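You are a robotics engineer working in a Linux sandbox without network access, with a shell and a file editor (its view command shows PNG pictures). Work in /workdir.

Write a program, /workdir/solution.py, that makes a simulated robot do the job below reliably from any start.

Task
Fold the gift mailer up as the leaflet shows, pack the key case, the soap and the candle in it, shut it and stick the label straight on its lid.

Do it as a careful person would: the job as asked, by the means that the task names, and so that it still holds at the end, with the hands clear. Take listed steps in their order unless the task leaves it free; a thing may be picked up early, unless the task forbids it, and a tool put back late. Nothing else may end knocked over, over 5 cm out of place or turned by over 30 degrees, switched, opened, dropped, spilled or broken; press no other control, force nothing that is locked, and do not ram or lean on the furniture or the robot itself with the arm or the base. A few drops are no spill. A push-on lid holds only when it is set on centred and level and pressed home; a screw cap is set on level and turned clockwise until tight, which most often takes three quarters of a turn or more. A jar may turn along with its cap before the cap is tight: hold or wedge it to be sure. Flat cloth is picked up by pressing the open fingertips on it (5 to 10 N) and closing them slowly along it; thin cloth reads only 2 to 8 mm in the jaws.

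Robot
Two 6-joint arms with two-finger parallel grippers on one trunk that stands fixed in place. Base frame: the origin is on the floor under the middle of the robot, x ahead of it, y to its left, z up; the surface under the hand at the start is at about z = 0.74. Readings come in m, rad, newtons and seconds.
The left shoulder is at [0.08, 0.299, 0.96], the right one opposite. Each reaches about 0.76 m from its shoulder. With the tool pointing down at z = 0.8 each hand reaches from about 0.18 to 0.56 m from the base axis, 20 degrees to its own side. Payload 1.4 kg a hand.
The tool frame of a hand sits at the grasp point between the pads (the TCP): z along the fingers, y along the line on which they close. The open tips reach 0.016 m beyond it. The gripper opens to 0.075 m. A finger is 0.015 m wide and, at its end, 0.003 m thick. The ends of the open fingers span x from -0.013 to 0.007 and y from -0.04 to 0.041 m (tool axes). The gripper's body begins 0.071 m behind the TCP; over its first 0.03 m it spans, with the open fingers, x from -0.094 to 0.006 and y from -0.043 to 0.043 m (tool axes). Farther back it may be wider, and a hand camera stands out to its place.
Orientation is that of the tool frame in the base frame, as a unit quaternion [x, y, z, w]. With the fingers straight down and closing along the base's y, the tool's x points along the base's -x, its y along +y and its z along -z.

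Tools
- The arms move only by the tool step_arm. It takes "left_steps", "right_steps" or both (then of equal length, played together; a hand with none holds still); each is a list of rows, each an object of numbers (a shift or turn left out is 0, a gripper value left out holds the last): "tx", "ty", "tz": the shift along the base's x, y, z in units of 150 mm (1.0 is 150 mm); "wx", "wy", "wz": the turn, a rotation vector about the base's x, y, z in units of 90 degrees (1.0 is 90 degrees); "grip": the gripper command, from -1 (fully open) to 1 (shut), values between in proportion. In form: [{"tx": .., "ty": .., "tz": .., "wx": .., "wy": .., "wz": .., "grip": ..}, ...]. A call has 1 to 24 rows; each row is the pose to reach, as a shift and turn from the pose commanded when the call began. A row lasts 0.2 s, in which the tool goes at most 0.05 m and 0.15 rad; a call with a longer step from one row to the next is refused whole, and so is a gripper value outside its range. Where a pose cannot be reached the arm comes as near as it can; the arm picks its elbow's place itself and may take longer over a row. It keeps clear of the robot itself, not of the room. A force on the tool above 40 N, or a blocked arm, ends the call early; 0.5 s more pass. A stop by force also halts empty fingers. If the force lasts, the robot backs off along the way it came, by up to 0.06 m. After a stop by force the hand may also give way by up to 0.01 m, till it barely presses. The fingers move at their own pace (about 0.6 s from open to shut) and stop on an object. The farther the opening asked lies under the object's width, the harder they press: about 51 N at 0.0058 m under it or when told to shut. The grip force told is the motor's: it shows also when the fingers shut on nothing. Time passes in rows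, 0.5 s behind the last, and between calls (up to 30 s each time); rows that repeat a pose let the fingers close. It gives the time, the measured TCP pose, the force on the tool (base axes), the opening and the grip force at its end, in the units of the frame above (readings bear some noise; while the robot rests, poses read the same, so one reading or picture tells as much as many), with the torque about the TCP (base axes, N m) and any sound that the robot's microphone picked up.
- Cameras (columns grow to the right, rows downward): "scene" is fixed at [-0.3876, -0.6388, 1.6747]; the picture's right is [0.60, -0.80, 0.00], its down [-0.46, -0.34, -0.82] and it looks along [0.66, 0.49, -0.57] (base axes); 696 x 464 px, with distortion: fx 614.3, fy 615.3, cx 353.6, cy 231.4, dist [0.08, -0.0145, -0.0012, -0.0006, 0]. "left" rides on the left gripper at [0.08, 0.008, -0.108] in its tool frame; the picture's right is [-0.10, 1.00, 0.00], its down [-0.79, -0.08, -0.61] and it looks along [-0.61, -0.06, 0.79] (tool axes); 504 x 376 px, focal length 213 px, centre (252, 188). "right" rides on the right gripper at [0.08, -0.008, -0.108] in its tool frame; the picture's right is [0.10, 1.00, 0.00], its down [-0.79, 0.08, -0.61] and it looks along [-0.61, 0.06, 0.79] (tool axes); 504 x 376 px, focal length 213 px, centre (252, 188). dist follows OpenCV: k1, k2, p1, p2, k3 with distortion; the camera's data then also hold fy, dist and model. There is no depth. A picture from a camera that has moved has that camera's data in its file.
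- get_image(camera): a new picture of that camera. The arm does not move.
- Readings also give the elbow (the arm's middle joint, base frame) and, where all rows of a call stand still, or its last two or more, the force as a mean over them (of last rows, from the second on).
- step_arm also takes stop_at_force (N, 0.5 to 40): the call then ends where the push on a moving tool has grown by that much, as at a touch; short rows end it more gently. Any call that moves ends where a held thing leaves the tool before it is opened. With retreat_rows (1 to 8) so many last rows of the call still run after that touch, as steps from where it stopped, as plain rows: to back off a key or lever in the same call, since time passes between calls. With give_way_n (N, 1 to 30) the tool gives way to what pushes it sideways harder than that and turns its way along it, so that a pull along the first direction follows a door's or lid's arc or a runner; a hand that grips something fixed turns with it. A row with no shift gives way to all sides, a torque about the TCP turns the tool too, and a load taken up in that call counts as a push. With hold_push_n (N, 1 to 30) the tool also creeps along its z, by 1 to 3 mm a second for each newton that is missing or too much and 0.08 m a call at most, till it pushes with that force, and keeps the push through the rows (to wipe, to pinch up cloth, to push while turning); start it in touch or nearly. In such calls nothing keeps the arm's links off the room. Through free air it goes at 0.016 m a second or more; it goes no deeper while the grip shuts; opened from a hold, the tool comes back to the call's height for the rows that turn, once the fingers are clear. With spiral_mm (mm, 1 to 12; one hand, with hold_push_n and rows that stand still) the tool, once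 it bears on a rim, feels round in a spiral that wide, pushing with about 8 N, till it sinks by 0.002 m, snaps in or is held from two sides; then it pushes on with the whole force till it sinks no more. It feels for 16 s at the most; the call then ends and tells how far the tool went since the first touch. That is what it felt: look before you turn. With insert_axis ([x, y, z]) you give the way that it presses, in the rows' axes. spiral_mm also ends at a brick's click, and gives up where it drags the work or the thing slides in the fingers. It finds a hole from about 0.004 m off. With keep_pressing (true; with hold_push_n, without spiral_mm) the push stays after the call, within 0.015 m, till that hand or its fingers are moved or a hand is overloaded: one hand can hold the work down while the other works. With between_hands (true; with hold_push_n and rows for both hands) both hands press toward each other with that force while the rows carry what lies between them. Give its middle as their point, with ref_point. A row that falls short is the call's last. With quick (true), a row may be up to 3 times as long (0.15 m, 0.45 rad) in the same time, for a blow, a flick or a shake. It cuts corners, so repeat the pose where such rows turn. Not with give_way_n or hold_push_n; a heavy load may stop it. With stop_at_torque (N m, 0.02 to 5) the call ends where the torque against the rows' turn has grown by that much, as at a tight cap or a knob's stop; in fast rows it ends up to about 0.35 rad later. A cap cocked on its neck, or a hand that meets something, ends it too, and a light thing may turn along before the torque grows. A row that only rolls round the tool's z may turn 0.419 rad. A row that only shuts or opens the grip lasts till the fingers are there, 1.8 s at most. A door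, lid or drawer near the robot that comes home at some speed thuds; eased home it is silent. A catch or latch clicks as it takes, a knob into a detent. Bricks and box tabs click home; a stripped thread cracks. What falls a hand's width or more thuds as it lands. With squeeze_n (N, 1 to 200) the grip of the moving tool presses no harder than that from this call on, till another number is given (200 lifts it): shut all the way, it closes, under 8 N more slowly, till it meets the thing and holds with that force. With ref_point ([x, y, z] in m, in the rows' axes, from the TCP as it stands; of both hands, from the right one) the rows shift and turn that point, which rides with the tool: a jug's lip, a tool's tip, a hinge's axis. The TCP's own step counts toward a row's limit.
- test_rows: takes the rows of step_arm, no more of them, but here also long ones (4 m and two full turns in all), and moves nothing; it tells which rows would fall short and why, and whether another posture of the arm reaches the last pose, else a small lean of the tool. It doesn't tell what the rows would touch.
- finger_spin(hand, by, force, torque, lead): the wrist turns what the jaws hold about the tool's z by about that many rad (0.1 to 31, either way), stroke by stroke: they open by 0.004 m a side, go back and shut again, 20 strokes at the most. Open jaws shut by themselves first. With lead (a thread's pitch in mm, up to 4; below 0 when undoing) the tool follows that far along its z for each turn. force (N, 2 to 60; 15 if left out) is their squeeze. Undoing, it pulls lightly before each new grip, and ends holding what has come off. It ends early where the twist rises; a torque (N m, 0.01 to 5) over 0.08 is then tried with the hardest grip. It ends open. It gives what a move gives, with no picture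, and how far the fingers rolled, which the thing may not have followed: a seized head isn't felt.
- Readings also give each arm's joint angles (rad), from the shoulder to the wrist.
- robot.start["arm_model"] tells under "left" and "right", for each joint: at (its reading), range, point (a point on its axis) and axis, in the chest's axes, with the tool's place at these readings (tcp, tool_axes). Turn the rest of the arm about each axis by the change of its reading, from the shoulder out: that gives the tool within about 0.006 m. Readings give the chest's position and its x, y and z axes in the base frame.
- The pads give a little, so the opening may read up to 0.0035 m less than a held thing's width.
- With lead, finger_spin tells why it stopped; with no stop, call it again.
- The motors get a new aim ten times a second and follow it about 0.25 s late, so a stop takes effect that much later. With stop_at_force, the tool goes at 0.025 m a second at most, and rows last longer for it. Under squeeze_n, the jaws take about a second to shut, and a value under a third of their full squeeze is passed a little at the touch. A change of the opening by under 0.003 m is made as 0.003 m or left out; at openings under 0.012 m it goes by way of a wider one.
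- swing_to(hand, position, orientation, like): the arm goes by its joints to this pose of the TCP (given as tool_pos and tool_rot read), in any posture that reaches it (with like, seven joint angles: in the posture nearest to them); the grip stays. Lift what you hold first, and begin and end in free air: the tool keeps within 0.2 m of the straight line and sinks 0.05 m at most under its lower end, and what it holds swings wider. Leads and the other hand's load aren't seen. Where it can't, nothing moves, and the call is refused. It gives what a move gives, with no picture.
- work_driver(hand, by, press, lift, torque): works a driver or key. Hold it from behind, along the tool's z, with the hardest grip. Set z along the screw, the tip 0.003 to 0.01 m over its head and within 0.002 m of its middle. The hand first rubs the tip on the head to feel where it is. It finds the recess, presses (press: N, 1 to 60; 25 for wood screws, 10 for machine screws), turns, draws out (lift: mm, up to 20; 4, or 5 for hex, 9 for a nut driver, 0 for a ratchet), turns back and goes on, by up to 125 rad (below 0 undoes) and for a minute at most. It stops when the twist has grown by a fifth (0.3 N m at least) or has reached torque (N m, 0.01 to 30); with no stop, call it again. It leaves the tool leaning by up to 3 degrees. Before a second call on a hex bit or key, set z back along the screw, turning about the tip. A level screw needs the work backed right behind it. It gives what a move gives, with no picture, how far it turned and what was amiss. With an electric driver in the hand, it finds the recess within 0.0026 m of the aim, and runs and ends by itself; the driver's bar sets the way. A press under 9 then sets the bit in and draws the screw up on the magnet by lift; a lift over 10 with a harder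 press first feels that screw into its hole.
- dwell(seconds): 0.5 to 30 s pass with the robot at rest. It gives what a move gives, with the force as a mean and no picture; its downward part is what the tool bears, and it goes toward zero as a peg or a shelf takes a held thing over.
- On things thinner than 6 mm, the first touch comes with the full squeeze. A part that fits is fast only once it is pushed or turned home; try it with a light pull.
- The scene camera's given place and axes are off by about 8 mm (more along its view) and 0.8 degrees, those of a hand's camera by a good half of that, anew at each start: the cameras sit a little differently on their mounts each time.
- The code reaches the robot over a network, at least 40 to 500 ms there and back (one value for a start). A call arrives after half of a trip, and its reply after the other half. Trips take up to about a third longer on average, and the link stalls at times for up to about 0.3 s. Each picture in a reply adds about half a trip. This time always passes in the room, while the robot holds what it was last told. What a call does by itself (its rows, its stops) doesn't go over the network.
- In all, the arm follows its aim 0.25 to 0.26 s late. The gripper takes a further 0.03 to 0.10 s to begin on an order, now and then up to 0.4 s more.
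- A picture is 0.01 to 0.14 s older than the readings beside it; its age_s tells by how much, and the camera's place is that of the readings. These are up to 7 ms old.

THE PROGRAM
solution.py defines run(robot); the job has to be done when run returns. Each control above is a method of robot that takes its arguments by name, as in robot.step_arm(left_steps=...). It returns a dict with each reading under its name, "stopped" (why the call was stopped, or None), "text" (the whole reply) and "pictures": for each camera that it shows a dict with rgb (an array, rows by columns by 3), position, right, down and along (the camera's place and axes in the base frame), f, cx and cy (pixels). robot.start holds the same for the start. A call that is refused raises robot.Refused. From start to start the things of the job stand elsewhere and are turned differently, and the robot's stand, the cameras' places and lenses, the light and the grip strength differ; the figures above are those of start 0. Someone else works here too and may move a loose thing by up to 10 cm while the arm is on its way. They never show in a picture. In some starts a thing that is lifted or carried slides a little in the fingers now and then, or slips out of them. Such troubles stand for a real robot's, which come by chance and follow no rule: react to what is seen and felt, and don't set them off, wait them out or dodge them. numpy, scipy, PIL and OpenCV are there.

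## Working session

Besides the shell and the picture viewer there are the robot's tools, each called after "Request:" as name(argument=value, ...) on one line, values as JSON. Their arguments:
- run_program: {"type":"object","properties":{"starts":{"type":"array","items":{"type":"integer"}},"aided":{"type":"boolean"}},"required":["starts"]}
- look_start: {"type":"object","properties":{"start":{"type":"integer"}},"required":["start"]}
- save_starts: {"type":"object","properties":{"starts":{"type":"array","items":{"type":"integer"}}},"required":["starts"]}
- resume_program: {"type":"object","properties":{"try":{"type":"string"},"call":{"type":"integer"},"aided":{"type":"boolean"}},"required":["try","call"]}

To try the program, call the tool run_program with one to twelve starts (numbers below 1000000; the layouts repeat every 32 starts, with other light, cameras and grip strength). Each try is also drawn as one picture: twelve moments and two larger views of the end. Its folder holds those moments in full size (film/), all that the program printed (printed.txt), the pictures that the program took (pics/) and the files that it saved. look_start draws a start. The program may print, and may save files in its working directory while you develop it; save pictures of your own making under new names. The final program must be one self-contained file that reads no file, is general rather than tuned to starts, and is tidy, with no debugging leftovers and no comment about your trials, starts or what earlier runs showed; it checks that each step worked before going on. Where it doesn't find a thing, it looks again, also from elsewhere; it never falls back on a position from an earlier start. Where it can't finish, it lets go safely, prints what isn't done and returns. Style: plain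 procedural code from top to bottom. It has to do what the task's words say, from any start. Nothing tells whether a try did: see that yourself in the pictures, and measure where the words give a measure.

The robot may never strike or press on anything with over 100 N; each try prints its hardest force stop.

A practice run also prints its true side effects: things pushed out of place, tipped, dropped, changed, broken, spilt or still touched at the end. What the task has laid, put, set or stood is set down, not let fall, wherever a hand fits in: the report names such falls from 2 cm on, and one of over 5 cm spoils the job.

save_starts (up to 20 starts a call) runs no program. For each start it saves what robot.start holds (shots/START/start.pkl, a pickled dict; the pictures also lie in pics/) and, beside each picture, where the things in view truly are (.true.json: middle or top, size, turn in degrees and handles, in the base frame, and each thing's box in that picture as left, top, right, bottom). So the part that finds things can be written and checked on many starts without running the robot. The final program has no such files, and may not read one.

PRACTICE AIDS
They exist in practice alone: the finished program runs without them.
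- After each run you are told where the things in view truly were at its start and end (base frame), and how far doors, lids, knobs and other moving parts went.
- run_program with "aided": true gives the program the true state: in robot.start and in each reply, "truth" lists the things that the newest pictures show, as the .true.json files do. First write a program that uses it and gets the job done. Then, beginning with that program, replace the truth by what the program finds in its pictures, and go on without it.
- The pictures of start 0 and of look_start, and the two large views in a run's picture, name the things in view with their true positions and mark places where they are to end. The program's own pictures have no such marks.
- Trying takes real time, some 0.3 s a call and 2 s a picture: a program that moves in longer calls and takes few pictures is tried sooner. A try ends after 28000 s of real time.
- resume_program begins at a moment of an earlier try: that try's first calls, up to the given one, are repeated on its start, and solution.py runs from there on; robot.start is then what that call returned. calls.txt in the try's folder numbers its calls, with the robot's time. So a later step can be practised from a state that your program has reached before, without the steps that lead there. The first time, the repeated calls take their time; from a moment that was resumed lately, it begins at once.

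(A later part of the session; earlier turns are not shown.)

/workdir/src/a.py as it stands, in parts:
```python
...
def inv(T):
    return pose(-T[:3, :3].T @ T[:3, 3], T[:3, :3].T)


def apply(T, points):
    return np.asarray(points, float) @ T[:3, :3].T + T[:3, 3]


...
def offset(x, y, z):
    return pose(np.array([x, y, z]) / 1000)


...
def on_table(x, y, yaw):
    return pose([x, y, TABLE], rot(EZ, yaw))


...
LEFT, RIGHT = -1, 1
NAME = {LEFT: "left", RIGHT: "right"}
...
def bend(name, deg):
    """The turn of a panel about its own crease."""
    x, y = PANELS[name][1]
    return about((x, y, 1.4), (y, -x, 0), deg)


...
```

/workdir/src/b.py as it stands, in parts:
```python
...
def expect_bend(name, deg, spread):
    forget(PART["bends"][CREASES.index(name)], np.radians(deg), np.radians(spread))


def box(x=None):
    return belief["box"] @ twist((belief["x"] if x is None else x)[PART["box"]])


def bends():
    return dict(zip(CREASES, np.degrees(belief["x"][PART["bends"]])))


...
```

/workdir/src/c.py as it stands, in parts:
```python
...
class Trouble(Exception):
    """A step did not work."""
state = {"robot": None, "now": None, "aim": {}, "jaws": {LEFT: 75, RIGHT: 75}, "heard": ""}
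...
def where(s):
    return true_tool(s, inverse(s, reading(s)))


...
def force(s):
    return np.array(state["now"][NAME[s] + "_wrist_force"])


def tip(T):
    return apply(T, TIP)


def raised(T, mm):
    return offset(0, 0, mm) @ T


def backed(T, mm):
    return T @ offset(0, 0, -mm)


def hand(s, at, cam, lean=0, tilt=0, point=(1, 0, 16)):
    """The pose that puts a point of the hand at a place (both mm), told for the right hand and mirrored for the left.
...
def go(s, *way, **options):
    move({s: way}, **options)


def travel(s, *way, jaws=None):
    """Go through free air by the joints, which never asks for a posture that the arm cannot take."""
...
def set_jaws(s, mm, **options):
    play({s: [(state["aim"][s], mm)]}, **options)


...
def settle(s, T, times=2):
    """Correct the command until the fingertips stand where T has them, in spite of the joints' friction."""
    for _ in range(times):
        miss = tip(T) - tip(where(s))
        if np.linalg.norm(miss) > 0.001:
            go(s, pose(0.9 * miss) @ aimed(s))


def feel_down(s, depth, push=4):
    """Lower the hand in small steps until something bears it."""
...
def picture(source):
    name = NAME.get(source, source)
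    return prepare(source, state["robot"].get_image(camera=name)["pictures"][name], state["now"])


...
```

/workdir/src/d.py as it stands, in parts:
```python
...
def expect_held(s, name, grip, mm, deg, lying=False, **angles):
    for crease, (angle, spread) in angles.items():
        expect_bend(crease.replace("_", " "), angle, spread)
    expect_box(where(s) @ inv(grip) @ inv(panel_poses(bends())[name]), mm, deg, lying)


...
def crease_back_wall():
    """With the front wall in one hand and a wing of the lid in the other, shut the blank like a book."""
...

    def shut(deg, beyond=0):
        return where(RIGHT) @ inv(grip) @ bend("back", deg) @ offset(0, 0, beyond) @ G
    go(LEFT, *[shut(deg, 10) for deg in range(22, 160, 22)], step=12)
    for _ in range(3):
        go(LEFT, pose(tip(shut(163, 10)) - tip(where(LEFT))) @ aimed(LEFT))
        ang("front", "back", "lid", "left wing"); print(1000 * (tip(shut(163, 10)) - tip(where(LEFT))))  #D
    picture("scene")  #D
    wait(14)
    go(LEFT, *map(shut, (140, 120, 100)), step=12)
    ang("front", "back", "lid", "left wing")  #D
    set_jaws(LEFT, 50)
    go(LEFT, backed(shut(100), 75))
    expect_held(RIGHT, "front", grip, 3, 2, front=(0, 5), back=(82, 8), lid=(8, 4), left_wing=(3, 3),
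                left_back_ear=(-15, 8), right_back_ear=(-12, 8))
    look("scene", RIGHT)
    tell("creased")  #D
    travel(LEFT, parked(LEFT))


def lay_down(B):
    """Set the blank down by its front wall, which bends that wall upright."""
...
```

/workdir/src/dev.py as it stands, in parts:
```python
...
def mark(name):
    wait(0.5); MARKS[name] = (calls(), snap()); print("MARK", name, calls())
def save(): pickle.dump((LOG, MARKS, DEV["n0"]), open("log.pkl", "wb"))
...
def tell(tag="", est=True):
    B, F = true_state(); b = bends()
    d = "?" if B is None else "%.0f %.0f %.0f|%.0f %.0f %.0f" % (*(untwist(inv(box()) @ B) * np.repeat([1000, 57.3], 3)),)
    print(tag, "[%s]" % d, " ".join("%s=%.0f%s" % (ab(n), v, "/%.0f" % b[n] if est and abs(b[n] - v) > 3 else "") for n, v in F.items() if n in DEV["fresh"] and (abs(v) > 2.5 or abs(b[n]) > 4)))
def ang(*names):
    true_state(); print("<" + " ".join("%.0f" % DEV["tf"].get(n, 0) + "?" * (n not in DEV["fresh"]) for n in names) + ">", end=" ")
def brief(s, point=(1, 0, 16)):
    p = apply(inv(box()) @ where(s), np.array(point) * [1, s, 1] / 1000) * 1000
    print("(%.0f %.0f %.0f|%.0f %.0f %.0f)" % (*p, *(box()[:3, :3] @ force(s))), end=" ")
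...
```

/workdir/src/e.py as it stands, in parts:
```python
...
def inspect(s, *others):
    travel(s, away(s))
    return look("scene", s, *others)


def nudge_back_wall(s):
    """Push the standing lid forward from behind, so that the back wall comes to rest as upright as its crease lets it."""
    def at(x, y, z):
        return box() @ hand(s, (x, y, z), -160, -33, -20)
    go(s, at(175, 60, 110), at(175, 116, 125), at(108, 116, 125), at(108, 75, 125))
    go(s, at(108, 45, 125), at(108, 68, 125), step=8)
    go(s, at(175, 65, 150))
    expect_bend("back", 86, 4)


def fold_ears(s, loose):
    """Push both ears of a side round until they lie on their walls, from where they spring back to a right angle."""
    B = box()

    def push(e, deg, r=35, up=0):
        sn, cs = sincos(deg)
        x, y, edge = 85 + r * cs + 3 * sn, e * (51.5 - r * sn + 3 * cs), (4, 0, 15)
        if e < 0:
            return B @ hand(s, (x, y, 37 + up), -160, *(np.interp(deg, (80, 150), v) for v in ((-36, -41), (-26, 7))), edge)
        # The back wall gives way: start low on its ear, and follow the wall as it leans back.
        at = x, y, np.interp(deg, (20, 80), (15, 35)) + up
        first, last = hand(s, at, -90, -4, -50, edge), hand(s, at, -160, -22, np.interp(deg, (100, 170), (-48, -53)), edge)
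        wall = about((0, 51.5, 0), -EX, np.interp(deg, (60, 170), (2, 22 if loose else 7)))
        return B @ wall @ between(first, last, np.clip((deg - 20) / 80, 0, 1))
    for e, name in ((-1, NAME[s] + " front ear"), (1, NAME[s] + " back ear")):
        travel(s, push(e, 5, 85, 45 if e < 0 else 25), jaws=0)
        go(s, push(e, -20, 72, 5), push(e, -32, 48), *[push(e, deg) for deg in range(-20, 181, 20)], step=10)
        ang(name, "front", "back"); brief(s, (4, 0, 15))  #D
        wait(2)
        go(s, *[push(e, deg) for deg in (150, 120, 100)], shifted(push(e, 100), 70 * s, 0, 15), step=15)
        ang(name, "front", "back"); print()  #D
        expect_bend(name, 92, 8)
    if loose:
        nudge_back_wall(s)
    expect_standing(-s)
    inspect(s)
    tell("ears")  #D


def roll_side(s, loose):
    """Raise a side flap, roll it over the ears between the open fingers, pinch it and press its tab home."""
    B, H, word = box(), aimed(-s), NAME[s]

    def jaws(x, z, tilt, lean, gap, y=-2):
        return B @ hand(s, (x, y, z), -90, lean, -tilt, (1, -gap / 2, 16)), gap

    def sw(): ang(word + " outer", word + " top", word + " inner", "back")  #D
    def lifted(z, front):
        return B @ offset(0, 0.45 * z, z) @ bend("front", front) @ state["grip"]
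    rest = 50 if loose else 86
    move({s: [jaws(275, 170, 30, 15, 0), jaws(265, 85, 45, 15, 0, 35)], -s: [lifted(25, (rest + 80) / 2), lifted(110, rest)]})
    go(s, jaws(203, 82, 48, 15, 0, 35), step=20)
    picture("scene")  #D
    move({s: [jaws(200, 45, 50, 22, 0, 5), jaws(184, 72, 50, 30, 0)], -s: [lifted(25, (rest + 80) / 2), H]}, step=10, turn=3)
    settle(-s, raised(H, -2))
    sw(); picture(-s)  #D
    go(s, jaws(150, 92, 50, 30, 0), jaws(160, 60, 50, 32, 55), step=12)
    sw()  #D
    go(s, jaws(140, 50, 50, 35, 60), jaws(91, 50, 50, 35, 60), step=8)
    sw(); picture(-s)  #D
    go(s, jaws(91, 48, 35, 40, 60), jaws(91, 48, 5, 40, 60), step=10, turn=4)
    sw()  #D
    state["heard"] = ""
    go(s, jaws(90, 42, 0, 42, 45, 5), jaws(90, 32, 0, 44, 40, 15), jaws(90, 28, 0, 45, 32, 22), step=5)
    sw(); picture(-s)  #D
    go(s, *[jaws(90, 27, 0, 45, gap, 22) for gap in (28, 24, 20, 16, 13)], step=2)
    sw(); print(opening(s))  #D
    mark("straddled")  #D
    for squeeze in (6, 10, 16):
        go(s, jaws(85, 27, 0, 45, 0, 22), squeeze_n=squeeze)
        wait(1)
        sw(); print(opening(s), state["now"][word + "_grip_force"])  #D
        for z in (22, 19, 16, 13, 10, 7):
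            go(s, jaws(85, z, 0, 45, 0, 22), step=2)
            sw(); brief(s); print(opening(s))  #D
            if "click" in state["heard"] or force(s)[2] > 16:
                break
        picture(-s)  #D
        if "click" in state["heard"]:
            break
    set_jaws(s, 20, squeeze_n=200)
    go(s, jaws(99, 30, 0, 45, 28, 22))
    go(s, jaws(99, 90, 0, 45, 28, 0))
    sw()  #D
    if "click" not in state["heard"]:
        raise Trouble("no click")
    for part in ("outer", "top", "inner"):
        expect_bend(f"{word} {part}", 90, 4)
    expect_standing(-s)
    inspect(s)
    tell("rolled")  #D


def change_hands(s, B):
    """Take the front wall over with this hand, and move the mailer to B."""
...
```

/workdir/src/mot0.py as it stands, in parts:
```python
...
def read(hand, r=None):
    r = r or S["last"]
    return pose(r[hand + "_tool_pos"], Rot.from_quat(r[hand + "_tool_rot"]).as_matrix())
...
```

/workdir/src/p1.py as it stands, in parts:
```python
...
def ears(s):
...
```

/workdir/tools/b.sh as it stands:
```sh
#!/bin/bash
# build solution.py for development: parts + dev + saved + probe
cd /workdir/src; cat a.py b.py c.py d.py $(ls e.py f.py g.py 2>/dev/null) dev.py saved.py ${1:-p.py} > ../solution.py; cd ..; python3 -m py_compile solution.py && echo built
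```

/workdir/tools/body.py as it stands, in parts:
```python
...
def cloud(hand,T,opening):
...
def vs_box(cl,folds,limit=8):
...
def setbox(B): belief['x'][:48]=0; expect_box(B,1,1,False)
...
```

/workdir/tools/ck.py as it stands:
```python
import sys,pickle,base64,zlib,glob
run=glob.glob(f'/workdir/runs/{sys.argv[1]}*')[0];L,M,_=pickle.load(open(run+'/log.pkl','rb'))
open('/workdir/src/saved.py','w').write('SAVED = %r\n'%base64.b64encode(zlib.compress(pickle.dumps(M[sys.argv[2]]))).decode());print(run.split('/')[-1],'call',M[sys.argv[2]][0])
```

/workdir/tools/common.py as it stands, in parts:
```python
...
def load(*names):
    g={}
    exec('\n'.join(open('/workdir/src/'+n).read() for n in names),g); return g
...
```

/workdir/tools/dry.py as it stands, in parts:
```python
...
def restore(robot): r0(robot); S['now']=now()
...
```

```bash
cd /workdir && python3 - <<'E'
import pickle,glob
for run in ('035','036','037'):
    d=glob.glob(f'/workdir/runs/{run}*')[0]
    try: X=pickle.load(open(d+'/log.pkl','rb'))
    except Exception as e: print(run,e); continue
    print(run,type(X),len(X))
E
cut -c1-200 runs/036_start9/printed.txt | tail -32; echo; cut -c1-200 runs/037_start9/printed.txt | head -20; tail -42 runs/036_start9/solution.py | cut -c1-220
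```

```text
035 <class 'list'> 197
036 <class 'list'> 201
037 <class 'list'> 226
<90.5 99.9 26.3 96.3 0.2 89.7 44.6> 0.0449 0.9
<90.5 99.4 43.7 95.3 0.2 89.7 44.6> 0.0403 0.7
<90.4 99.6 59.4 94.0 0.2 89.7 44.6> 0.0297 1.5
STOPPED 183 stopped in row 2 (left hand): the held thing left the tool; the commanded pose is now the measured one
<89.1 82.8 84.0 89.4 0.2 89.7 44.7> 0.0238 0.9
<89.4 73.9 98.5 89.4 0.2 89.7 44.7> 0.0178 0.4
<90.0 69.4 108.5 90.3 0.2 89.7 44.8> 0.0116 4.9
<89.9 74.5 105.6 89.5 0.2 89.8 44.8> 0.0096 3.2
<90.0 74.5 105.8 89.5 0.2 89.7 44.8> 0.0086 58.2
<90.0 74.5 105.8 89.5 0.2 89.7 44.8> <89.7 78.4 100.9 89.5 0.2 89.7 44.8> <89.7 79.0 100.2 89.5 0.2 89.7 None> MARK closed 196
<89.5 79.7 99.6 89.4 0.2 81.3 None> <89.5 79.7 99.6 89.4 0.2 81.3 None> <89.5 79.7 99.6 89.4 0.2 81.3 None> 

SOUND 202 ['heard: click']
<89.7 80.7 98.6 89.5 89.7> (-83 -0.5 74.1|-0 -1 2)
<89.6 92.1 87.3 89.5 89.7> (-83 -1.0 71.8|-1 -0 9)
<90.0 94.8 84.6 89.5 89.7> (-83 -1.2 70.5|-0 -1 16)
<90.2 94.8 84.6 89.7 89.6> (-83 -1.0 69.5|-1 -4 24)
<90.3 94.8 84.6 89.8 89.6> (-83 -2.7 66.4|-0 -3 28)
<89.6 94.7 84.7 89.5 89.7> released
<89.8 94.2 86.2 89.5 89.8> 0.0092
<89.8 94.1 86.4 89.5 84.0> (43 -67.2 49.8|-1 3 4)
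<89.9 92.1 88.3 89.5 83.4> (42 -74.7 46.9|9 -3 18)
<89.9 89.1 91.3 89.5 82.6> (41 -80.1 44.5|12 -6 21)
<89.8 84.1 96.2 89.6 81.5> (39 -83.2 42.6|12 -6 20)
<89.7 82.1 98.2 90.0 81.0> (39 -83.2 42.5|9 -5 19)
<89.7 79.5 100.8 89.7 80.8> (39 -79.9 45.4|-4 2 0)
<90.3 79.2 101.1 89.9 83.7> (41 -75.0 50.4|0 1 -0)
<90.3 79.2 101.1 89.9 89.1> (42 -68.6 55.5|4 -1 1)
<90.3 79.2 101.1 89.8 90.8> (41 -62.4 60.5|3 -2 1)
<90.3 79.3 101.0 89.8 91.1> (41 -53.4 63.8|4 -5 3)
<89.7 80.4 98.9 89.5 91.1> <89.7 80.5 98.9 89.5 90.4> 
TN = {"base": "", "front": " front wall", "back": " back wall", "lid": " lid", "tuck": " tuck flap"}
TC = {"base": (0, 0), "front": (0, -86), "back": (0, 86), "lid": (0, 170.3), "tuck": (0, 251)}
for _n, _s in (("left", -1), ("right", 1)):
    for _a, _b, _c in (("back ear", "back ear", (107.6, 84.6)), ("front ear", "front ear", (107.6, -84.6)), ("inner", "inner wall", (197.85, 0)), ("wing", "lid wing", (102.2, 170)), ("outer", "outer wall", (122.9, 0)), (
        TN[_n + " " + _a] = f" {_n} {_b}"; TC[_n + " " + _a] = (_c[0] * _s, _c[1])
def true_state(things=None):
    t = {k["name"]: k for k in (things or state["now"].get("truth", []))}; F = est.setdefault("tf", {}); seen = []
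    for n in TN:
        k = t.get("gift mailer" + TN[n])
        if k and "now" in k: F[n] = k["now"]
        if k and (n == "base" or PANELS[n][0] in seen): seen.append(n)
    if len(seen) < 3: return None, F
    P = panel_poses(F)
    A = np.array([apply(P[n], [TC[n][0] / 1000, TC[n][1] / 1000, 0.0013]) for n in seen]); B = np.array([t["gift mailer" + TN[n]]["centre"] for n in seen])
    R = Rot.align_vectors(B - B.mean(0), A - A.mean(0))[0].as_matrix()
    return est.get("D", np.eye(4)) @ pose(B.mean(0) - R @ A.mean(0), R), F
def tell(tag=""):
    B, F = true_state()
    if B is None: print(tag, "?"); return
    d = inv(box_pose()) @ B; ab = lambda n: "".join(w[0] for w in n.split()) if " " in n else n[:2]
    print(tag, "[%.0f %.0f %.0f|%.0f %.0f %.1f]" % (*d[:3, 3] * 1000, *np.degrees(Rot.from_matrix(d[:3, :3]).as_rotvec())), " ".join("%s=%.0f" % (ab(n), v) for n, v in F.items() if abs(v) > 1.5))
def tlook(*cams):
    for c in cams: picture(c)
    if cams: wait(0.5)
    B, F = true_state(); assume(B); return F
SAVED = 'eJztfWk4Fdy7N4UiRSPRgFSSQoXCvrc0kAZTmSrzVEkyKySVIZJMSZGpSZJCpewlSqOEJkkqIqFZoqS353n6+Z9zrnPOe768H97rffeHris2e1lrr7Xu+zftEIHEDZv5/n4EJShEC7g5OXsnRI9z99nsETDbxmGLp9PszT5u3hvsPD3tAhKiRW08nRy2uHt5e/o4eCfEJ0QL/v3MhOg
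def sw(s):
    n = HAND[s]; t = {k["name"][12:]: k for k in state["now"].get("truth", [])}
    print("<%s>" % " ".join(str(t.get(k, {}).get("now")) for k in (n + " outer wall", n + " wall top", n + " inner wall", n + " front ear", n + " back ear", "front wall", "back wall")), end=" ")
def run(robot):
  try:
    restore(robot); s = -1; h = HAND[s]
    S = lambda x, z, tilt, lean=30, o=0: (hand(s, (x, 5, z), -90, lean, -tilt, (1, -o / 2, 16)), o)
    H = aimed(HAND[-s])
    for z, lean, o in ((42, 35, 45), (28, 28, 40), (18, 25, 32), (14, 25, 24), (14, 25, 18), (14, 25, 14), (14, 25, 10)):
        go(s, S(90, z, 0, lean, o), step=0.005); sw(s); print(state["now"][h + "_opening"], state["now"][h + "_grip_force"])
    picture("left"); picture("right")
    go(s, S(85, 14, 0, 25, 0), step=0.002); sw(s); print(state["now"][h + "_opening"], state["now"][h + "_grip_force"]); wait(1); sw(s)
    picture("left"); picture("right")
    go(s, aimed(h), 30); sw(s); go(s, aimed(h) @ pose([0, 0, -0.09], np.eye(3))); sw(s); picture("left"); mark("closed")
    go(-s, H, 50); sw(s); go(-s, H @ pose([0, 0, -0.07], np.eye(3))); sw(s); picture("right"); picture("scene"); wait(5); sw(s)
  finally: save()
```

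```bash
cd /workdir
python3 tools/ck.py 038 handed && cat > src/p.py <<'E'
def run(robot):
  try:
    restore(robot)
    crease_back_wall(); lay_down(on_table(0.385, -0.02, -93)); mark("laid")
    fold_ears(LEFT, True); mark("ears"); roll_side(LEFT, True); mark("rolled")
  finally: save()
E
tools/b.sh
```

```text
038_start9 call 43
built
```

Request:
resume_program(try="038_start9", call=43, aided=true)

```text
start 9: the program crashed; ended at 249 s after 92 calls; force stops 0; side effects: gift box front is still touched; gift box left inner is still touched; picture: runs/045_start9/film.png
truly, at the start (base frame, m): gift mailer middle [0.353, 0.012, 0.741], turned -91.0 degrees; key case middle [0.653, 0.314, 0.748], turned 112.0 degrees; gift mailer inside top [0.357, 0.012, 0.743], turned -91.0 degrees; soap middle [0.425, 0.365, 0.748], turned 13.0 degrees; candle middle [0.485, 0.252, 0.749], turned -59.0 degrees; label middle [0.29, -0.354, 0.815], turned -105.0 degrees; label feeder middle [0.327, -0.364, 0.777], turned -105.0 degrees; gift mailer left inner wall middle [0.359, 0.21, 0.741], turned to -0.0 degrees (shut 90.0, open 0.0); gift mailer left wall top middle [0.358, 0.173, 0.741], turned to -0.0 degrees (shut 90.0, open 0.0); gift mailer left outer wall middle [0.357, 0.135, 0.741], turned to -0.0 degrees (shut 90.0, open 0.0); gift mailer left front ear middle [0.272, 0.122, 0.741], turned to -0.0 degrees (shut 90.0, open 0.0); gift mailer left back ear middle [0.441, 0.118, 0.741], turned to 0.0 degrees (shut 90.0, open 0.0); gift mailer front wall middle [0.268, 0.014, 0.741], turned to 0.0 degrees (shut 90.0, open 0.0); gift mailer left lid wing middle [0.526, 0.11, 0.741], turned to 0.0 degrees (shut 90.0, open 0.0); gift mailer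 back wall middle [0.44, 0.01, 0.741], turned to -0.0 degrees (shut 90.0, open 0.0); gift mailer right inner wall middle [0.348, -0.186, 0.741], turned to -0.0 degrees (shut 90.0, open 0.0)
truly, at the end (base frame, m): gift mailer middle [0.403, -0.01, 0.743], turned -93.0 degrees; key case middle [0.653, 0.314, 0.748], turned 112.0 degrees; gift mailer inside top [0.407, -0.01, 0.744], turned -93.0 degrees; soap middle [0.425, 0.365, 0.748], turned 13.0 degrees; candle middle [0.485, 0.252, 0.749], turned -59.0 degrees; label middle [0.29, -0.354, 0.815], turned -105.0 degrees; gift mailer left inner wall middle [0.41, 0.088, 0.815], turned to 74.6 degrees (shut 90.0, open 0.0); gift mailer right front ear middle [0.342, -0.114, 0.775], turned to 1.1 degrees (shut 90.0, open 0.0); gift mailer left front ear middle [0.374, 0.077, 0.78], turned to 89.3 degrees (shut 90.0, open 0.0); gift mailer front wall middle [0.347, -0.007, 0.777], turned to 81.0 degrees (shut 90.0, open 0.0); gift mailer left wall top middle [0.411, 0.12, 0.801], turned to 35.2 degrees (shut 90.0, open 0.0); gift mailer left outer wall middle [0.41, 0.099, 0.771], turned to 52.5 degrees (shut 90.0, open 0.0); gift mailer left back ear middle [0.445, 0.073, 0.78], turned to 88.3 degrees (shut 90.0, open 0.0); gift mailer left lid wing middle [0.471, 0.087, 0.859], turned to 17.0 degrees (shut 90.0, open 0.0); gift mailer right outer wall middle [0.396, -0.133, 0.742], turned to 0.5 degrees (shut 90.0, open 0.0); gift mailer lid middle [0.473, -0.014, 0.859], turned to 9.1 degrees (shut 90.0, open 0.0)
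truly, parts that move: gift mailer left inner wall turns from 90 (shut) to 0 (open) degrees: -0 at the start, -2.5 to 123.4 on the way, 74.6 at the end; gift mailer left wall top turns from 90 (shut) to 0 (open) degrees: -0 at the start, -1.6 to 68.9 on the way, 35.2 at the end; gift mailer left outer wall turns from 90 (shut) to 0 (open) degrees: -0 at the start, -1.4 to 94.3 on the way, 52.5 at the end; gift mailer left front ear turns from 90 (shut) to 0 (open) degrees: -0 at the start, -0 to 172 on the way, 89.3 at the end; gift mailer left back ear turns from 90 (shut) to 0 (open) degrees: 0 at the start, -72.2 to 172 on the way, 88.3 at the end; gift mailer front wall turns from 90 (shut) to 0 (open) degrees: 0 at the start, -10.6 to 87.9 on the way, 81 at the end; gift mailer left lid wing turns from 90 (shut) to 0 (open) degrees: 0 at the start, -1 to 17 on the way, 17 at the end; gift mailer back wall turns from 90 (shut) to 0 (open) degrees: -0 at the start, -0 to 96.4 on the way, 77.5 at the end
book [-2 -2 -2|0 0 -0] 
wing 2.0
MARK wing 52
<3 96? 19 8> [-17.6  -9.1 -12.5]
<-4 96? 28 8> [-5.4 -7.9 -0.9]
<-5 96? 28 9> [-0.5 -5.   1. ]
<-2 94 9 -0> creased [-4 -2 -3|0 0 -0] lbe=-39 li=9
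laid [0 -5 0|0 0 0] fr=88 ba=81 rbe=-19/-40 li=9
MARK laid 76
<172 88 81> (-51 -44 35|1 -3 -2) <98 88 81?> 
<172 87 68> (-50 57 33|1 4 2) <98 87 68?> 
ears [-0 -5 0|-0 0 0] lfe=98/92 fr=87 ba=93 rbe=-19/-34 li=11/8
MARK ears 93
<29 10 10 90> <68 -1 -2 90?> <94 28 11 90?> <92 69 40 74> <91 62 92 74> STOP 107 stopped in row 9 (left hand): the held thing left the tool; 
<90 54 121 74> 11.9
MARK straddled 109
<90 53 122 74> 11.9 7.7
<90 53 122 75> (-80 24 26|0 4 8) 11.9
<90 54 122 75> (-80 25 24|-0 4 9) 11.9
<90 54 122 75> (-80 26 22|0 5 8) 11.9
<90 54 122 75> (-80 27 20|1 4 9) 11.9
<90 52 123 75> (-79 28 19|2 4 16) 11.6
<90 52 123 75> 11.9 21.2
<90 52 123 76> (-85 24 24|2 3 1) 11.6
<90 52 123 76> (-83 25 22|4 4 4) 11.6
<90 53 123 76> (-82 26 21|-0 3 5) 11.9
<90 53 123 76> (-80 28 20|2 5 11) 11.9
<90 53 122 76> (-81 28 19|6 10 20) 11.9
<90 54 123 77> 10.9 12.2
<90 55 123 77> (-85 22 23|2 2 1) 9.9
<90 57 122 77> (-84 23 20|2 3 5) 9.2
<90 57 122 77> (-84 24 20|2 5 11) 9.2
<90 58 122 77> (-83 25 19|4 7 16) 8.9
<52 35 75 78?> Traceback (most recent call last):
  File "<frozen runpy>", line 203, in _run_module_as_main
  File "<frozen runpy>", line 88, in _run_code
  File "solution.py", line 1038, in run
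    fold_ears(LEFT, True); mark("ears"); roll_side(LEFT, True); mark("rolled")
                                         ~~~~~~~~~^^^^^^^^^^^^
  File "solution.py", line 944, in roll_side
    raise Trouble("no click")
<run_path>.Trouble: no click
```

```bash
cd /workdir && python3 - <<'E'
import pickle
L,M,n0=pickle.load(open('/workdir/runs/045_start9/log.pkl','rb'))
for i,e in enumerate(L):
    t={k['name'][12:]:k.get('now') for k in e[1].get('truth',[])}
    if 52<=n0+i+1<=112: print(n0+i+1,e[0][:4],'%.0f'%e[1].get('time',0),*[t.get(k) for k in('back wall','lid','left lid wing','left back ear','right back ear','left outer wall')],end=' | ' if i%2 else '\n')
E
python3 - <<'E'
import sys; sys.path.insert(0,'/workdir/tools')
from body import *
B=on_table(0.385,-0.02,-93);setbox(B)
F={'front':87,'back':90,'lid':9,'left outer':90,'left top':69,'left inner':108,'left front ear':90,'left back ear':90}
def jaws(x, z, tilt, lean, gap, y=-2): return B @ hand(LEFT, (x, y, z), -90, lean, -tilt, (1, -gap / 2, 16)), gap
for a in ((184,72,50,30,0),(150,92,50,30,0),(160,60,50,32,55),(140,50,50,35,60),(115,50,50,35,60),(91,50,50,35,60),(91,48,35,40,60),(91,48,20,40,60),(91,48,5,40,60),(90,42,0,42,45,5),(90,32,0,44,40,15),(90,28,0,45,32,22),(90,27,0,45,13,22),(99,90,0,45,28,0)):
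    T,o=jaws(*a);c=cloud(LEFT,T,o/1000);r=vs_box(c,F,25)
    print(a,{k:v for k,v in r.items() if any(w in k for w in('lid','wing','/back','tuck'))})
E
```

```text
52 dwel 96 0.1 0.5 0.2 0.0 None None
53 step 101 96.4 5.6 2.4 0.0 None -0.3 | 54 step 104 None 14.5 3.9 -4.0 None -1.4
55 step 106 None 19.4 7.7 -9.5 None -1.4 | 56 step 106 None 27.6 8.3 -16.1 None -1.4
57 step 107 None 27.7 8.7 -21.3 None -1.4 | 58 get_ 0 None 27.7 8.6 -22.4 None -1.4
59 dwel 122 None 17.0 6.2 -72.2 None -1.4 | 60 step 126 94.2 8.6 -0.2 -39.4 None -1.4
61 step 128 87.0 8.6 -0.2 -39.4 None -1.4 | 62 step 129 None 8.6 -0.2 -39.4 None None
63 get_ 0 None 8.6 -0.2 -39.4 None None | 64 get_ 0 None 8.6 -0.2 -39.4 None None
65 step 133 86.9 8.6 None None -39.3 None | 66 step 135 80.7 None None None -39.3 -1.3
67 step 139 80.8 8.6 None None -19.3 None | 68 step 140 80.8 8.6 None None -19.3 None
69 step 141 80.8 8.6 None None -19.3 None | 70 step 142 80.8 8.6 None None -19.3 None
71 step 143 80.8 8.6 None None -19.3 None | 72 step 144 80.8 8.6 None None -19.3 None
73 step 147 80.8 8.6 None None -19.3 None | 74 get_ 0 80.8 8.6 None None -19.3 None
75 get_ 0 80.8 8.6 None None -19.3 None | 76 dwel 149 80.8 8.6 None None -19.3 None
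77 step 151 80.8 None None None -19.3 0.3 | 78 step 157 80.8 None -0.2 -22.9 None 0.3
79 step 159 80.8 None None -22.9 -19.3 0.3 | 80 dwel 162 80.8 None None -22.9 -19.3 0.3
81 step 165 None None -0.2 -22.9 None 0.3 | 82 step 168 80.8 None -0.2 -22.9 None 0.3
83 step 173 92.7 None -0.2 79.9 None -0.0 | 84 step 176 67.7 10.2 -0.2 172.0 None 0.0
85 dwel 178 67.7 10.2 -0.2 172.0 None 0.0 | 86 step 181 None None -0.2 97.6 None 0.0
87 step 184 83.0 10.2 0.5 97.6 -19.3 None | 88 step 186 92.7 10.7 1.2 97.6 -19.3 None
89 step 187 92.7 10.7 1.2 None -19.3 None | 90 step 190 92.7 10.7 None None -19.3 None
91 get_ 0 92.7 10.7 None None -19.3 None | 92 get_ 0 92.7 10.7 None None -19.3 None
93 dwel 192 92.7 10.7 None None -19.3 None | 94 step 194 90.2 None None None -19.4 0.6
95 step 196 90.2 None None None -19.4 3.6 | 96 get_ 0 90.2 None None None -19.4 3.6
97 step 201 89.8 None 1.2 None -19.4 28.3 | 98 step 202 89.8 None 1.2 None None 28.5
99 step 202 89.8 None 1.2 None None 28.6 | 100 get_ 0 89.8 None 1.2 None None 28.6
101 step 204 None None -1.0 97.4 None 67.5 | 102 step 207 None None 17.0 105.4 None 94.3
103 get_ 0 None None 17.0 105.4 None 94.3 | 104 step 211 74.3 None 17.0 102.4 None 91.9
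105 step 213 74.1 None 17.0 94.8 None 90.7 | 106 get_ 0 74.0 None 17.0 94.1 None 90.5
107 step 216 74.2 None 17.0 89.8 None 90.2 | 108 step 217 74.3 None 17.0 89.9 None 90.3
109 dwel 218 74.4 None 17.0 89.9 None 90.3 | 110 step 219 74.4 None 17.0 89.9 None 90.3
111 dwel 221 74.5 None 17.0 89.9 None 90.3 | 112 step 222 74.6 None 17.0 89.9 None 90.3
(184, 72, 50, 30, 0) {}
(150, 92, 50, 30, 0) {}
(160, 60, 50, 32, 55) {}
(140, 50, 50, 35, 60) {}
(115, 50, 50, 35, 60) {'f-/left wing': 14.0}
(91, 50, 50, 35, 60) {'f-/left wing': 8.0, 'rail/left wing': 21.0}
(91, 48, 35, 40, 60) {'f-/lid': 17.0, 'f-/tuck': 22.0, 'rail/left wing': 22.0, 'f-/left wing': 11.0, 'f+/left wing': 16.0}
(91, 48, 20, 40, 60) {'f-/lid': 1.0, 'rail/lid': 15.0, 'f-/tuck': 1.0, 'rail/tuck': 11.0, 'rail/left wing': 19.0, 'f-/left wing': 9.0, 'f+/left wing': 5.0}
(91, 48, 5, 40, 60) {'rail/lid': 11.0, 'f-/lid': 3.0, 'f+/lid': 23.0, 'f-/tuck': 7.0, 'rail/tuck': 11.0, 'rail/left wing': 13.0, 'f+/left wing': 4.0}
(90, 42, 0, 42, 45, 5) {'rail/lid': 10.0, 'f-/lid': 1.0, 'f+/lid': 13.0, 'rail/tuck': 12.0, 'f-/tuck': 12.0, 'f+/tuck': 22.0, 'rail/left wing': 10.0, 'f+/left wing': 1.0}
(90, 32, 0, 44, 40, 15) {'rail/lid': 5.0, 'f-/lid': 0.0, 'f+/lid': 12.0, 'j5/tuck': 23.0, 'f-/tuck': 17.0, 'rail/tuck': 14.0, 'rail/left wing': 5.0, 'f+/left wing': 0.0}
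(90, 28, 0, 45, 32, 22) {'tip+/back': 23.0, 'f-/back': 23.0, 'f+/back': 23.0, 'tip-/back': 23.0, 'rail/lid': 1.0, 'f-/lid': 0.0, 'f+/lid': 12.0, 'j5/tuck': 20.0, 'f-/tuck': 21.0, 'rail/tuck': 13.0, 'rail/left wing': 1.0, 'f-/left wing': 20.0, 'f+/left wing': 0.0}
(90, 27, 0, 45, 13, 22) {'tip+/back': 23.0, 'f-/back': 23.0, 'f+/back': 23.0, 'tip-/back': 23.0, 'rail/lid': 1.0, 'f-/lid': 0.0, 'f+/lid': 12.0, 'j5/tuck': 19.0, 'f-/tuck': 22.0, 'rail/tuck': 14.0, 'rail/left wing': 1.0, 'f-/left wing': 1.0, 'f+/left wing': 0.0}
(99, 90, 0, 45, 28, 0) {'f-/lid': 22.0, 'f-/tuck': 4.0, 'rail/tuck': 13.0}
```

```bash
cd /workdir && python3 - <<'E'
s=open('src/d.py').read()
s=s.replace('''    def shut(deg, beyond=0):
        return where(RIGHT) @ inv(grip) @ bend("back", deg) @ offset(0, 0, beyond) @ G
''','''    def shut(deg, beyond=0, lid=0):
        return where(RIGHT) @ inv(grip) @ bend("back", deg) @ bend("lid", lid) @ offset(0, 0, beyond) @ G
''')
s=s.replace('''    go(LEFT, *map(shut, (140, 120, 100)), step=12)
    ang("front", "back", "lid", "left wing")  #D
    set_jaws(LEFT, 50)
    go(LEFT, backed(shut(100), 75))
    expect_held(RIGHT, "front", grip, 3, 2, front=(0, 5), back=(82, 8), lid=(8, 4), left_wing=(3, 3),
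                left_back_ear=(-15, 8), right_back_ear=(-12, 8))
''','''    go(LEFT, shut(145, 0, -15), shut(125, 0, -35), shut(110, 0, -48), step=12)
    ang("front", "back", "lid", "left wing")  #D
    go(LEFT, shut(100, 0, -20), step=12)
    ang("front", "back", "lid", "left wing")  #D
    set_jaws(LEFT, 50)
    go(LEFT, backed(shut(100, 0, -20), 75))
    expect_held(RIGHT, "front", grip, 3, 2, front=(0, 5), back=(86, 6), lid=(-14, 6), left_wing=(0, 3),
                left_back_ear=(-30, 12), right_back_ear=(-30, 12))
''')
open('src/d.py','w').write(s)
s=open('src/e.py').read()
a=s.index("    def at(x, y, z):\n        return box() @ hand(s, (x, y, z), -160, -33, -20)")
b=s.index('    expect_bend("back", 86, 4)')
s=s[:a]+'''    def at(x, y, z):
        return box() @ hand(s, (x, y - bends()["lid"], z), -160, -33, -20)
    go(s, at(175, 45, 110), at(175, 110, 125), at(108, 110, 125), at(108, 75, 125))
    go(s, at(108, 48, 125), at(108, 68, 125), step=8)
    go(s, at(175, 65, 150))
'''+s[b:]
s=s.replace("go(s, push(e, -20, 72, 5), push(e, -32, 48), *[push(e, deg) for deg in range(-20, 181, 20)], step=10)","go(s, push(e, -20, 72, 5), push(e, -32 - 8 * e, 52), *[push(e, deg) for deg in range(-20 - 10 * (e + 1), 181, 20)], step=10)")
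open('src/e.py','w').write(s)
E
tools/b.sh && python3 tools/dry.py
```

```text
built
line 818 -1 slack 0.07 row 3/3 J4:0.07     | go(LEFT, backed(shut(100, 0, -20), 75))
line 823 -1 slack 0.08 row 1/11 J4:0.08     | travel(LEFT, parked(LEFT))
line 932 KeyError('left_grip_force')    | sw(); print(opening(s), state["now"][word + "_grip_force"])  #D
dry done
```

Request:
resume_program(try="038_start9", call=43, aided=true)

```text
start 9: the program ran to its end; ended at 234 s after 80 calls; force stops 0; side effects: gift box front is still touched; picture: runs/046_start9/film.png
truly, at the start (base frame, m): gift mailer middle [0.353, 0.012, 0.741], turned -91.0 degrees; key case middle [0.653, 0.314, 0.748], turned 112.0 degrees; gift mailer inside top [0.357, 0.012, 0.743], turned -91.0 degrees; soap middle [0.425, 0.365, 0.748], turned 13.0 degrees; candle middle [0.485, 0.252, 0.749], turned -59.0 degrees; label middle [0.29, -0.354, 0.815], turned -105.0 degrees; label feeder middle [0.327, -0.364, 0.777], turned -105.0 degrees; gift mailer left inner wall middle [0.359, 0.21, 0.741], turned to -0.0 degrees (shut 90.0, open 0.0); gift mailer left wall top middle [0.358, 0.173, 0.741], turned to -0.0 degrees (shut 90.0, open 0.0); gift mailer left outer wall middle [0.357, 0.135, 0.741], turned to -0.0 degrees (shut 90.0, open 0.0); gift mailer left front ear middle [0.272, 0.122, 0.741], turned to -0.0 degrees (shut 90.0, open 0.0); gift mailer left back ear middle [0.441, 0.118, 0.741], turned to 0.0 degrees (shut 90.0, open 0.0); gift mailer front wall middle [0.268, 0.014, 0.741], turned to 0.0 degrees (shut 90.0, open 0.0); gift mailer left lid wing middle [0.526, 0.11, 0.741], turned to 0.0 degrees (shut 90.0, open 0.0); gift mailer back wall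 middle [0.44, 0.01, 0.741], turned to -0.0 degrees (shut 90.0, open 0.0); gift mailer right inner wall middle [0.348, -0.186, 0.741], turned to -0.0 degrees (shut 90.0, open 0.0)
truly, at the end (base frame, m): gift mailer middle [0.399, -0.011, 0.744], turned -93.0 degrees; key case middle [0.653, 0.314, 0.748], turned 112.0 degrees; gift mailer inside top [0.403, -0.011, 0.746], turned -93.0 degrees; soap middle [0.425, 0.365, 0.748], turned 13.0 degrees; candle middle [0.485, 0.252, 0.749], turned -59.0 degrees; label middle [0.29, -0.354, 0.815], turned -105.0 degrees; gift mailer right front ear middle [0.338, -0.115, 0.775], turned to 1.2 degrees (shut 90.0, open 0.0); gift mailer front wall middle [0.344, -0.008, 0.776], turned to 86.0 degrees (shut 90.0, open 0.0); gift mailer right outer wall middle [0.392, -0.134, 0.744], turned to 0.4 degrees (shut 90.0, open 0.0); gift mailer back wall middle [0.45, -0.014, 0.781], turned to 88.7 degrees (shut 90.0, open 0.0); gift mailer right back ear middle [0.451, -0.12, 0.78], turned to -19.5 degrees (shut 90.0, open 0.0); gift mailer right wall top middle [0.39, -0.172, 0.745], turned to 0.1 degrees (shut 90.0, open 0.0); gift mailer right lid wing middle [0.442, -0.116, 0.865], turned to 1.1 degrees (shut 90.0, open 0.0); gift mailer lid middle [0.449, -0.014, 0.865], turned to -1.1 degrees (shut 90.0, open 0.0); gift mailer left front ear middle [0.371, 0.076, 0.777], turned to 89.4 degrees (shut 90.0, open 0.0); gift mailer left inner wall middle [0.402, 0.07, 0.78], turned to 94.7 degrees (shut 90.0, open 0.0)
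truly, parts that move: gift mailer left inner wall turns from 90 (shut) to 0 (open) degrees: -0 at the start, -1.6 to 111 on the way, 94.7 at the end; gift mailer left wall top turns from 90 (shut) to 0 (open) degrees: -0 at the start, -1.6 to 89.2 on the way, 84.7 at the end; gift mailer left outer wall turns from 90 (shut) to 0 (open) degrees: -0 at the start, -1.4 to 90.7 on the way, 89.6 at the end; gift mailer left front ear turns from 90 (shut) to 0 (open) degrees: -0 at the start, -0 to 172 on the way, 89.4 at the end; gift mailer left back ear turns from 90 (shut) to 0 (open) degrees: 0 at the start, -72.8 to 172 on the way, 89.4 at the end; gift mailer front wall turns from 90 (shut) to 0 (open) degrees: 0 at the start, -10.6 to 87.4 on the way, 86 at the end; gift mailer left lid wing turns from 90 (shut) to 0 (open) degrees: 0 at the start, -0.8 to 9 on the way, 1.4 at the end; gift mailer back wall turns from 90 (shut) to 0 (open) degrees: -0 at the start, -0 to 97.7 on the way, 88.7 at the end
book [-2 -2 -3|0 0 -0] 
wing 2.0
MARK wing 51
<3 98? 19 8> [-17.4 -10.  -12.1]
<-3 98? 26 9> [-6.4 -7.5 -2.8]
<-5 98? 27 9> [ 0.6 -5.   0.8]
<-6 94 -21 2> <-0 90 -8 -1> creased [-4 -2 -3|0 0 0] lbe=-40 li=-4
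laid [-0 -5 0|0 0 0] fr=87 ba=80 rbe=-19/-42 li=-4
MARK laid 76
<172 87 80> (-51 -45 34|0 -3 -1) <97 87 80?> 
<172 87 69> (-52 57 33|2 5 2) <98 87 69?> 
ears [-1 -5 0|0 -0 0] lfe=97/92 fr=87 ba=93 rbe=-20/-41 li=-0/-4
MARK ears 93
<29 10 10 87> <68 6 6 87> <91 44 11 87?> <90 89 19 87> <90 89 65 87> STOP 107 stopped in row 7 (left hand): the held thing left the tool; 
<90 69 108 87> 11.6
MARK straddled 109
<90 69 111 87> 9.2 9.4
<90 72 108 87> (-84 25 26|2 5 9) 9.2
<90 76 104 87> (-84 26 24|1 3 7) 9.2
<90 76 104 87> (-84 27 22|1 4 7) 9.2
HEARD 115 click
<90 82 98 89> (-84 28 20|4 8 16) 9.6
<90 85 95 89?> rolled [2 -5 2|3 -0 -0] lfe=89 li=95/91 fr=86 ba=89/94 rbe=-20/-41 li=-1/-5
MARK rolled 123
```

```bash
cd /workdir
python3 - <<'E'
s=open('src/e.py').read()
a=s.index('    mark("straddled")  #D')
b=s.index("    for part in (\"outer\", \"top\", \"inner\"):")
s=s[:a]+'''    for squeeze in (6, 10, 16):
        go(s, jaws(85, 27, 0, 45, 0, 22), squeeze_n=squeeze)
        middle = abs(1000 * apply(inv(B), tip(where(s)))[0])
        for z in range(22, 6, -3):
            go(s, jaws(85, z, 0, 45, 0, 22), step=2)
            sw()  #D
            if "click" in state["heard"] or force(s)[2] > 18:
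                break
        if "click" in state["heard"]:
            break
    set_jaws(s, 28, squeeze_n=200)
    go(s, jaws(99, 30, 0, 45, 28, 22), jaws(99, 90, 0, 45, 28, 0))
    press_top(s, middle)
    if "click" not in state["heard"]:
        raise Trouble("no click")
'''+s[b:]
s=s.replace('''def roll_side(s, loose):''','''def press_top(s, middle):
    """Press the inner edge of a double wall's top down, which seats its tab fully and wedges the ears."""
    T = box() @ hand(s, (middle - 2, -5, 77), -90, 35)
    go(s, (raised(T, 12), 0), T)
    settle(s, T)
    feel_down(s, 18, 12)
    ang(NAME[s] + " top", "front", "back"); brief(s); print()  #D
    go(s, raised(T, 25))


def roll_side(s, loose):''')
s=s.replace("    go(s, jaws(203, 82, 48, 15, 0, 35), step=20)\n    picture(\"scene\")  #D\n","    go(s, jaws(203, 82, 48, 15, 0, 35), step=20)\n")
s=s.replace("sw(); picture(-s)  #D","sw()  #D")
open('src/e.py','w').write(s)
E
python3 tools/ck.py 046 rolled && cat > src/p.py <<'E'
def run(robot):
  try:
    restore(robot)
    travel(LEFT, box() @ hand(LEFT, (99, 0, 100), -90, 45)); press_top(LEFT, 85.5); inspect(LEFT); tell("pressed")
    change_hands(LEFT, on_table(0.375, 0.04, -87)); mark("changed")
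    fold_ears(RIGHT, False); mark("ears2"); roll_side(RIGHT, False); mark("rolled2")
  finally: save()
E
tools/b.sh; python3 tools/dry.py
```

```text
046_start9 call 123
built
dry done
```

Request:
resume_program(try="046_start9", call=123, aided=true)

```text
start 9: the program crashed; ended at 363 s after 82 calls; force stops 0; side effects: gift box front is still touched; picture: runs/047_start9/film.png
truly, at the start (base frame, m): gift mailer middle [0.353, 0.012, 0.741], turned -91.0 degrees; key case middle [0.653, 0.314, 0.748], turned 112.0 degrees; gift mailer inside top [0.357, 0.012, 0.743], turned -91.0 degrees; soap middle [0.425, 0.365, 0.748], turned 13.0 degrees; candle middle [0.485, 0.252, 0.749], turned -59.0 degrees; label middle [0.29, -0.354, 0.815], turned -105.0 degrees; label feeder middle [0.327, -0.364, 0.777], turned -105.0 degrees; gift mailer left inner wall middle [0.359, 0.21, 0.741], turned to -0.0 degrees (shut 90.0, open 0.0); gift mailer left wall top middle [0.358, 0.173, 0.741], turned to -0.0 degrees (shut 90.0, open 0.0); gift mailer left outer wall middle [0.357, 0.135, 0.741], turned to -0.0 degrees (shut 90.0, open 0.0); gift mailer left front ear middle [0.272, 0.122, 0.741], turned to -0.0 degrees (shut 90.0, open 0.0); gift mailer left back ear middle [0.441, 0.118, 0.741], turned to 0.0 degrees (shut 90.0, open 0.0); gift mailer front wall middle [0.268, 0.014, 0.741], turned to 0.0 degrees (shut 90.0, open 0.0); gift mailer left lid wing middle [0.526, 0.11, 0.741], turned to 0.0 degrees (shut 90.0, open 0.0); gift mailer back wall middle [0.44, 0.01, 0.741], turned to -0.0 degrees (shut 90.0, open 0.0); gift mailer right inner wall middle [0.348, -0.186, 0.741], turned to -0.0 degrees (shut 90.0, open 0.0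)
truly, at the end (base frame, m): gift mailer middle [0.374, 0.04, 0.742], turned -86.0 degrees; key case middle [0.653, 0.314, 0.748], turned 112.0 degrees; gift mailer inside top [0.378, 0.04, 0.744], turned -86.0 degrees; soap middle [0.425, 0.365, 0.748], turned 13.0 degrees; candle middle [0.485, 0.252, 0.749], turned -59.0 degrees; label middle [0.29, -0.354, 0.815], turned -105.0 degrees; gift mailer left front ear middle [0.339, 0.123, 0.776], turned to 89.4 degrees (shut 90.0, open 0.0); gift mailer left wall top middle [0.368, 0.125, 0.811], turned to 87.9 degrees (shut 90.0, open 0.0); gift mailer left inner wall middle [0.369, 0.121, 0.778], turned to 91.5 degrees (shut 90.0, open 0.0); gift mailer left outer wall middle [0.369, 0.128, 0.777], turned to 89.6 degrees (shut 90.0, open 0.0); gift mailer front wall middle [0.321, 0.036, 0.776], turned to 87.8 degrees (shut 90.0, open 0.0); gift mailer right lid wing middle [0.436, -0.059, 0.861], turned to -2.5 degrees (shut 90.0, open 0.0); gift mailer lid middle [0.428, 0.043, 0.861], turned to -3.7 degrees (shut 90.0, open 0.0); gift mailer tuck flap middle [0.433, 0.043, 0.942], turned to 0.5 degrees (shut 90.0, open 0.0); gift mailer right back ear middle [0.421, -0.063, 0.775], turned to 28.0 degrees (shut 90.0, open 0.0); gift mailer right front ear middle [0.339, -0.067, 0.775], turned to 30.8 degrees (shut 90.0, open 0.0)
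truly, parts that move: gift mailer left inner wall turns from 90 (shut) to 0 (open) degrees: -0 at the start, -1.6 to 111 on the way, 91.5 at the end; gift mailer left wall top turns from 90 (shut) to 0 (open) degrees: -0 at the start, -1.6 to 90.3 on the way, 87.9 at the end; gift mailer left outer wall turns from 90 (shut) to 0 (open) degrees: -0 at the start, -1.4 to 90.7 on the way, 89.6 at the end; gift mailer left front ear turns from 90 (shut) to 0 (open) degrees: -0 at the start, -0 to 172 on the way, 89.4 at the end; gift mailer left back ear turns from 90 (shut) to 0 (open) degrees: 0 at the start, -72.8 to 172 on the way, 89.5 at the end; gift mailer front wall turns from 90 (shut) to 0 (open) degrees: 0 at the start, -10.6 to 88.7 on the way, 87.8 at the end; gift mailer left lid wing turns from 90 (shut) to 0 (open) degrees: 0 at the start, -0.8 to 9 on the way, 1.3 at the end; gift mailer back wall turns from 90 (shut) to 0 (open) degrees: -0 at the start, -0 to 97.7 on the way, 89.8 at the end
<90 84 89?> (-83 -2 72|2 6 18) 
pressed [1 -5 1|3 -0 -0] lfe=90 li=89/93 fr=86 ba=89/94 rbe=-20/-40 li=-1/-5
front 2.6
slid [-1 -6 0|1 -0 1] lfe=90 li=89/92 lo=90/85 lt=90/84 fr=87 ba=89/93 lbe=90 li=-1/-5
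MARK changed 147
<31 88 88> (39 -27 50|0 -3 -1) <31 87 88?> 
<62 88 88> (55 82 39|-11 2 3) <28 89 88?> 
ears [0 -5 1|1 -1 0] lfe=90 li=91 lo=90/85 lt=88/82 rfe=31/92 fr=89 ba=90 li=-4 rw=-3
MARK ears2 161
<0? 23 -1 90?> <0? 23 -1 90?> <0? 23? -1? 90> <0? 23? -1? 90> <0 23? -1? 90> <0 23? -1? 90> 12.9
<0 23? -1? 90> <0 23? -1? 90> <0 23? -1? 90> <0 23? -1? 90> <0 23? -1? 90> <0 23? -1? 90> <0 23? -1? 90> <0 23? -1? 90> <0 23? -1? 90> <0 23? -1? 90> <0 23? -1? 90> <0 23? -1? 90> <0 23? -1? 90> <0 23? -1? 90> <0 23? -1? 90> <0 23? -1? 90> <0 23? -1? 90> <0 23? -1? 90> <23? 88 90> (72 -4 59|-1 -0 2) 
Traceback (most recent call last):
  File "solution.py", line 1046, in run
    fold_ears(RIGHT, False); mark("ears2"); roll_side(RIGHT, False); mark("rolled2")
                                            ~~~~~~~~~^^^^^^^^^^^^^^
  File "solution.py", line 951, in roll_side
    raise Trouble("no click")
<run_path>.Trouble: no click
```

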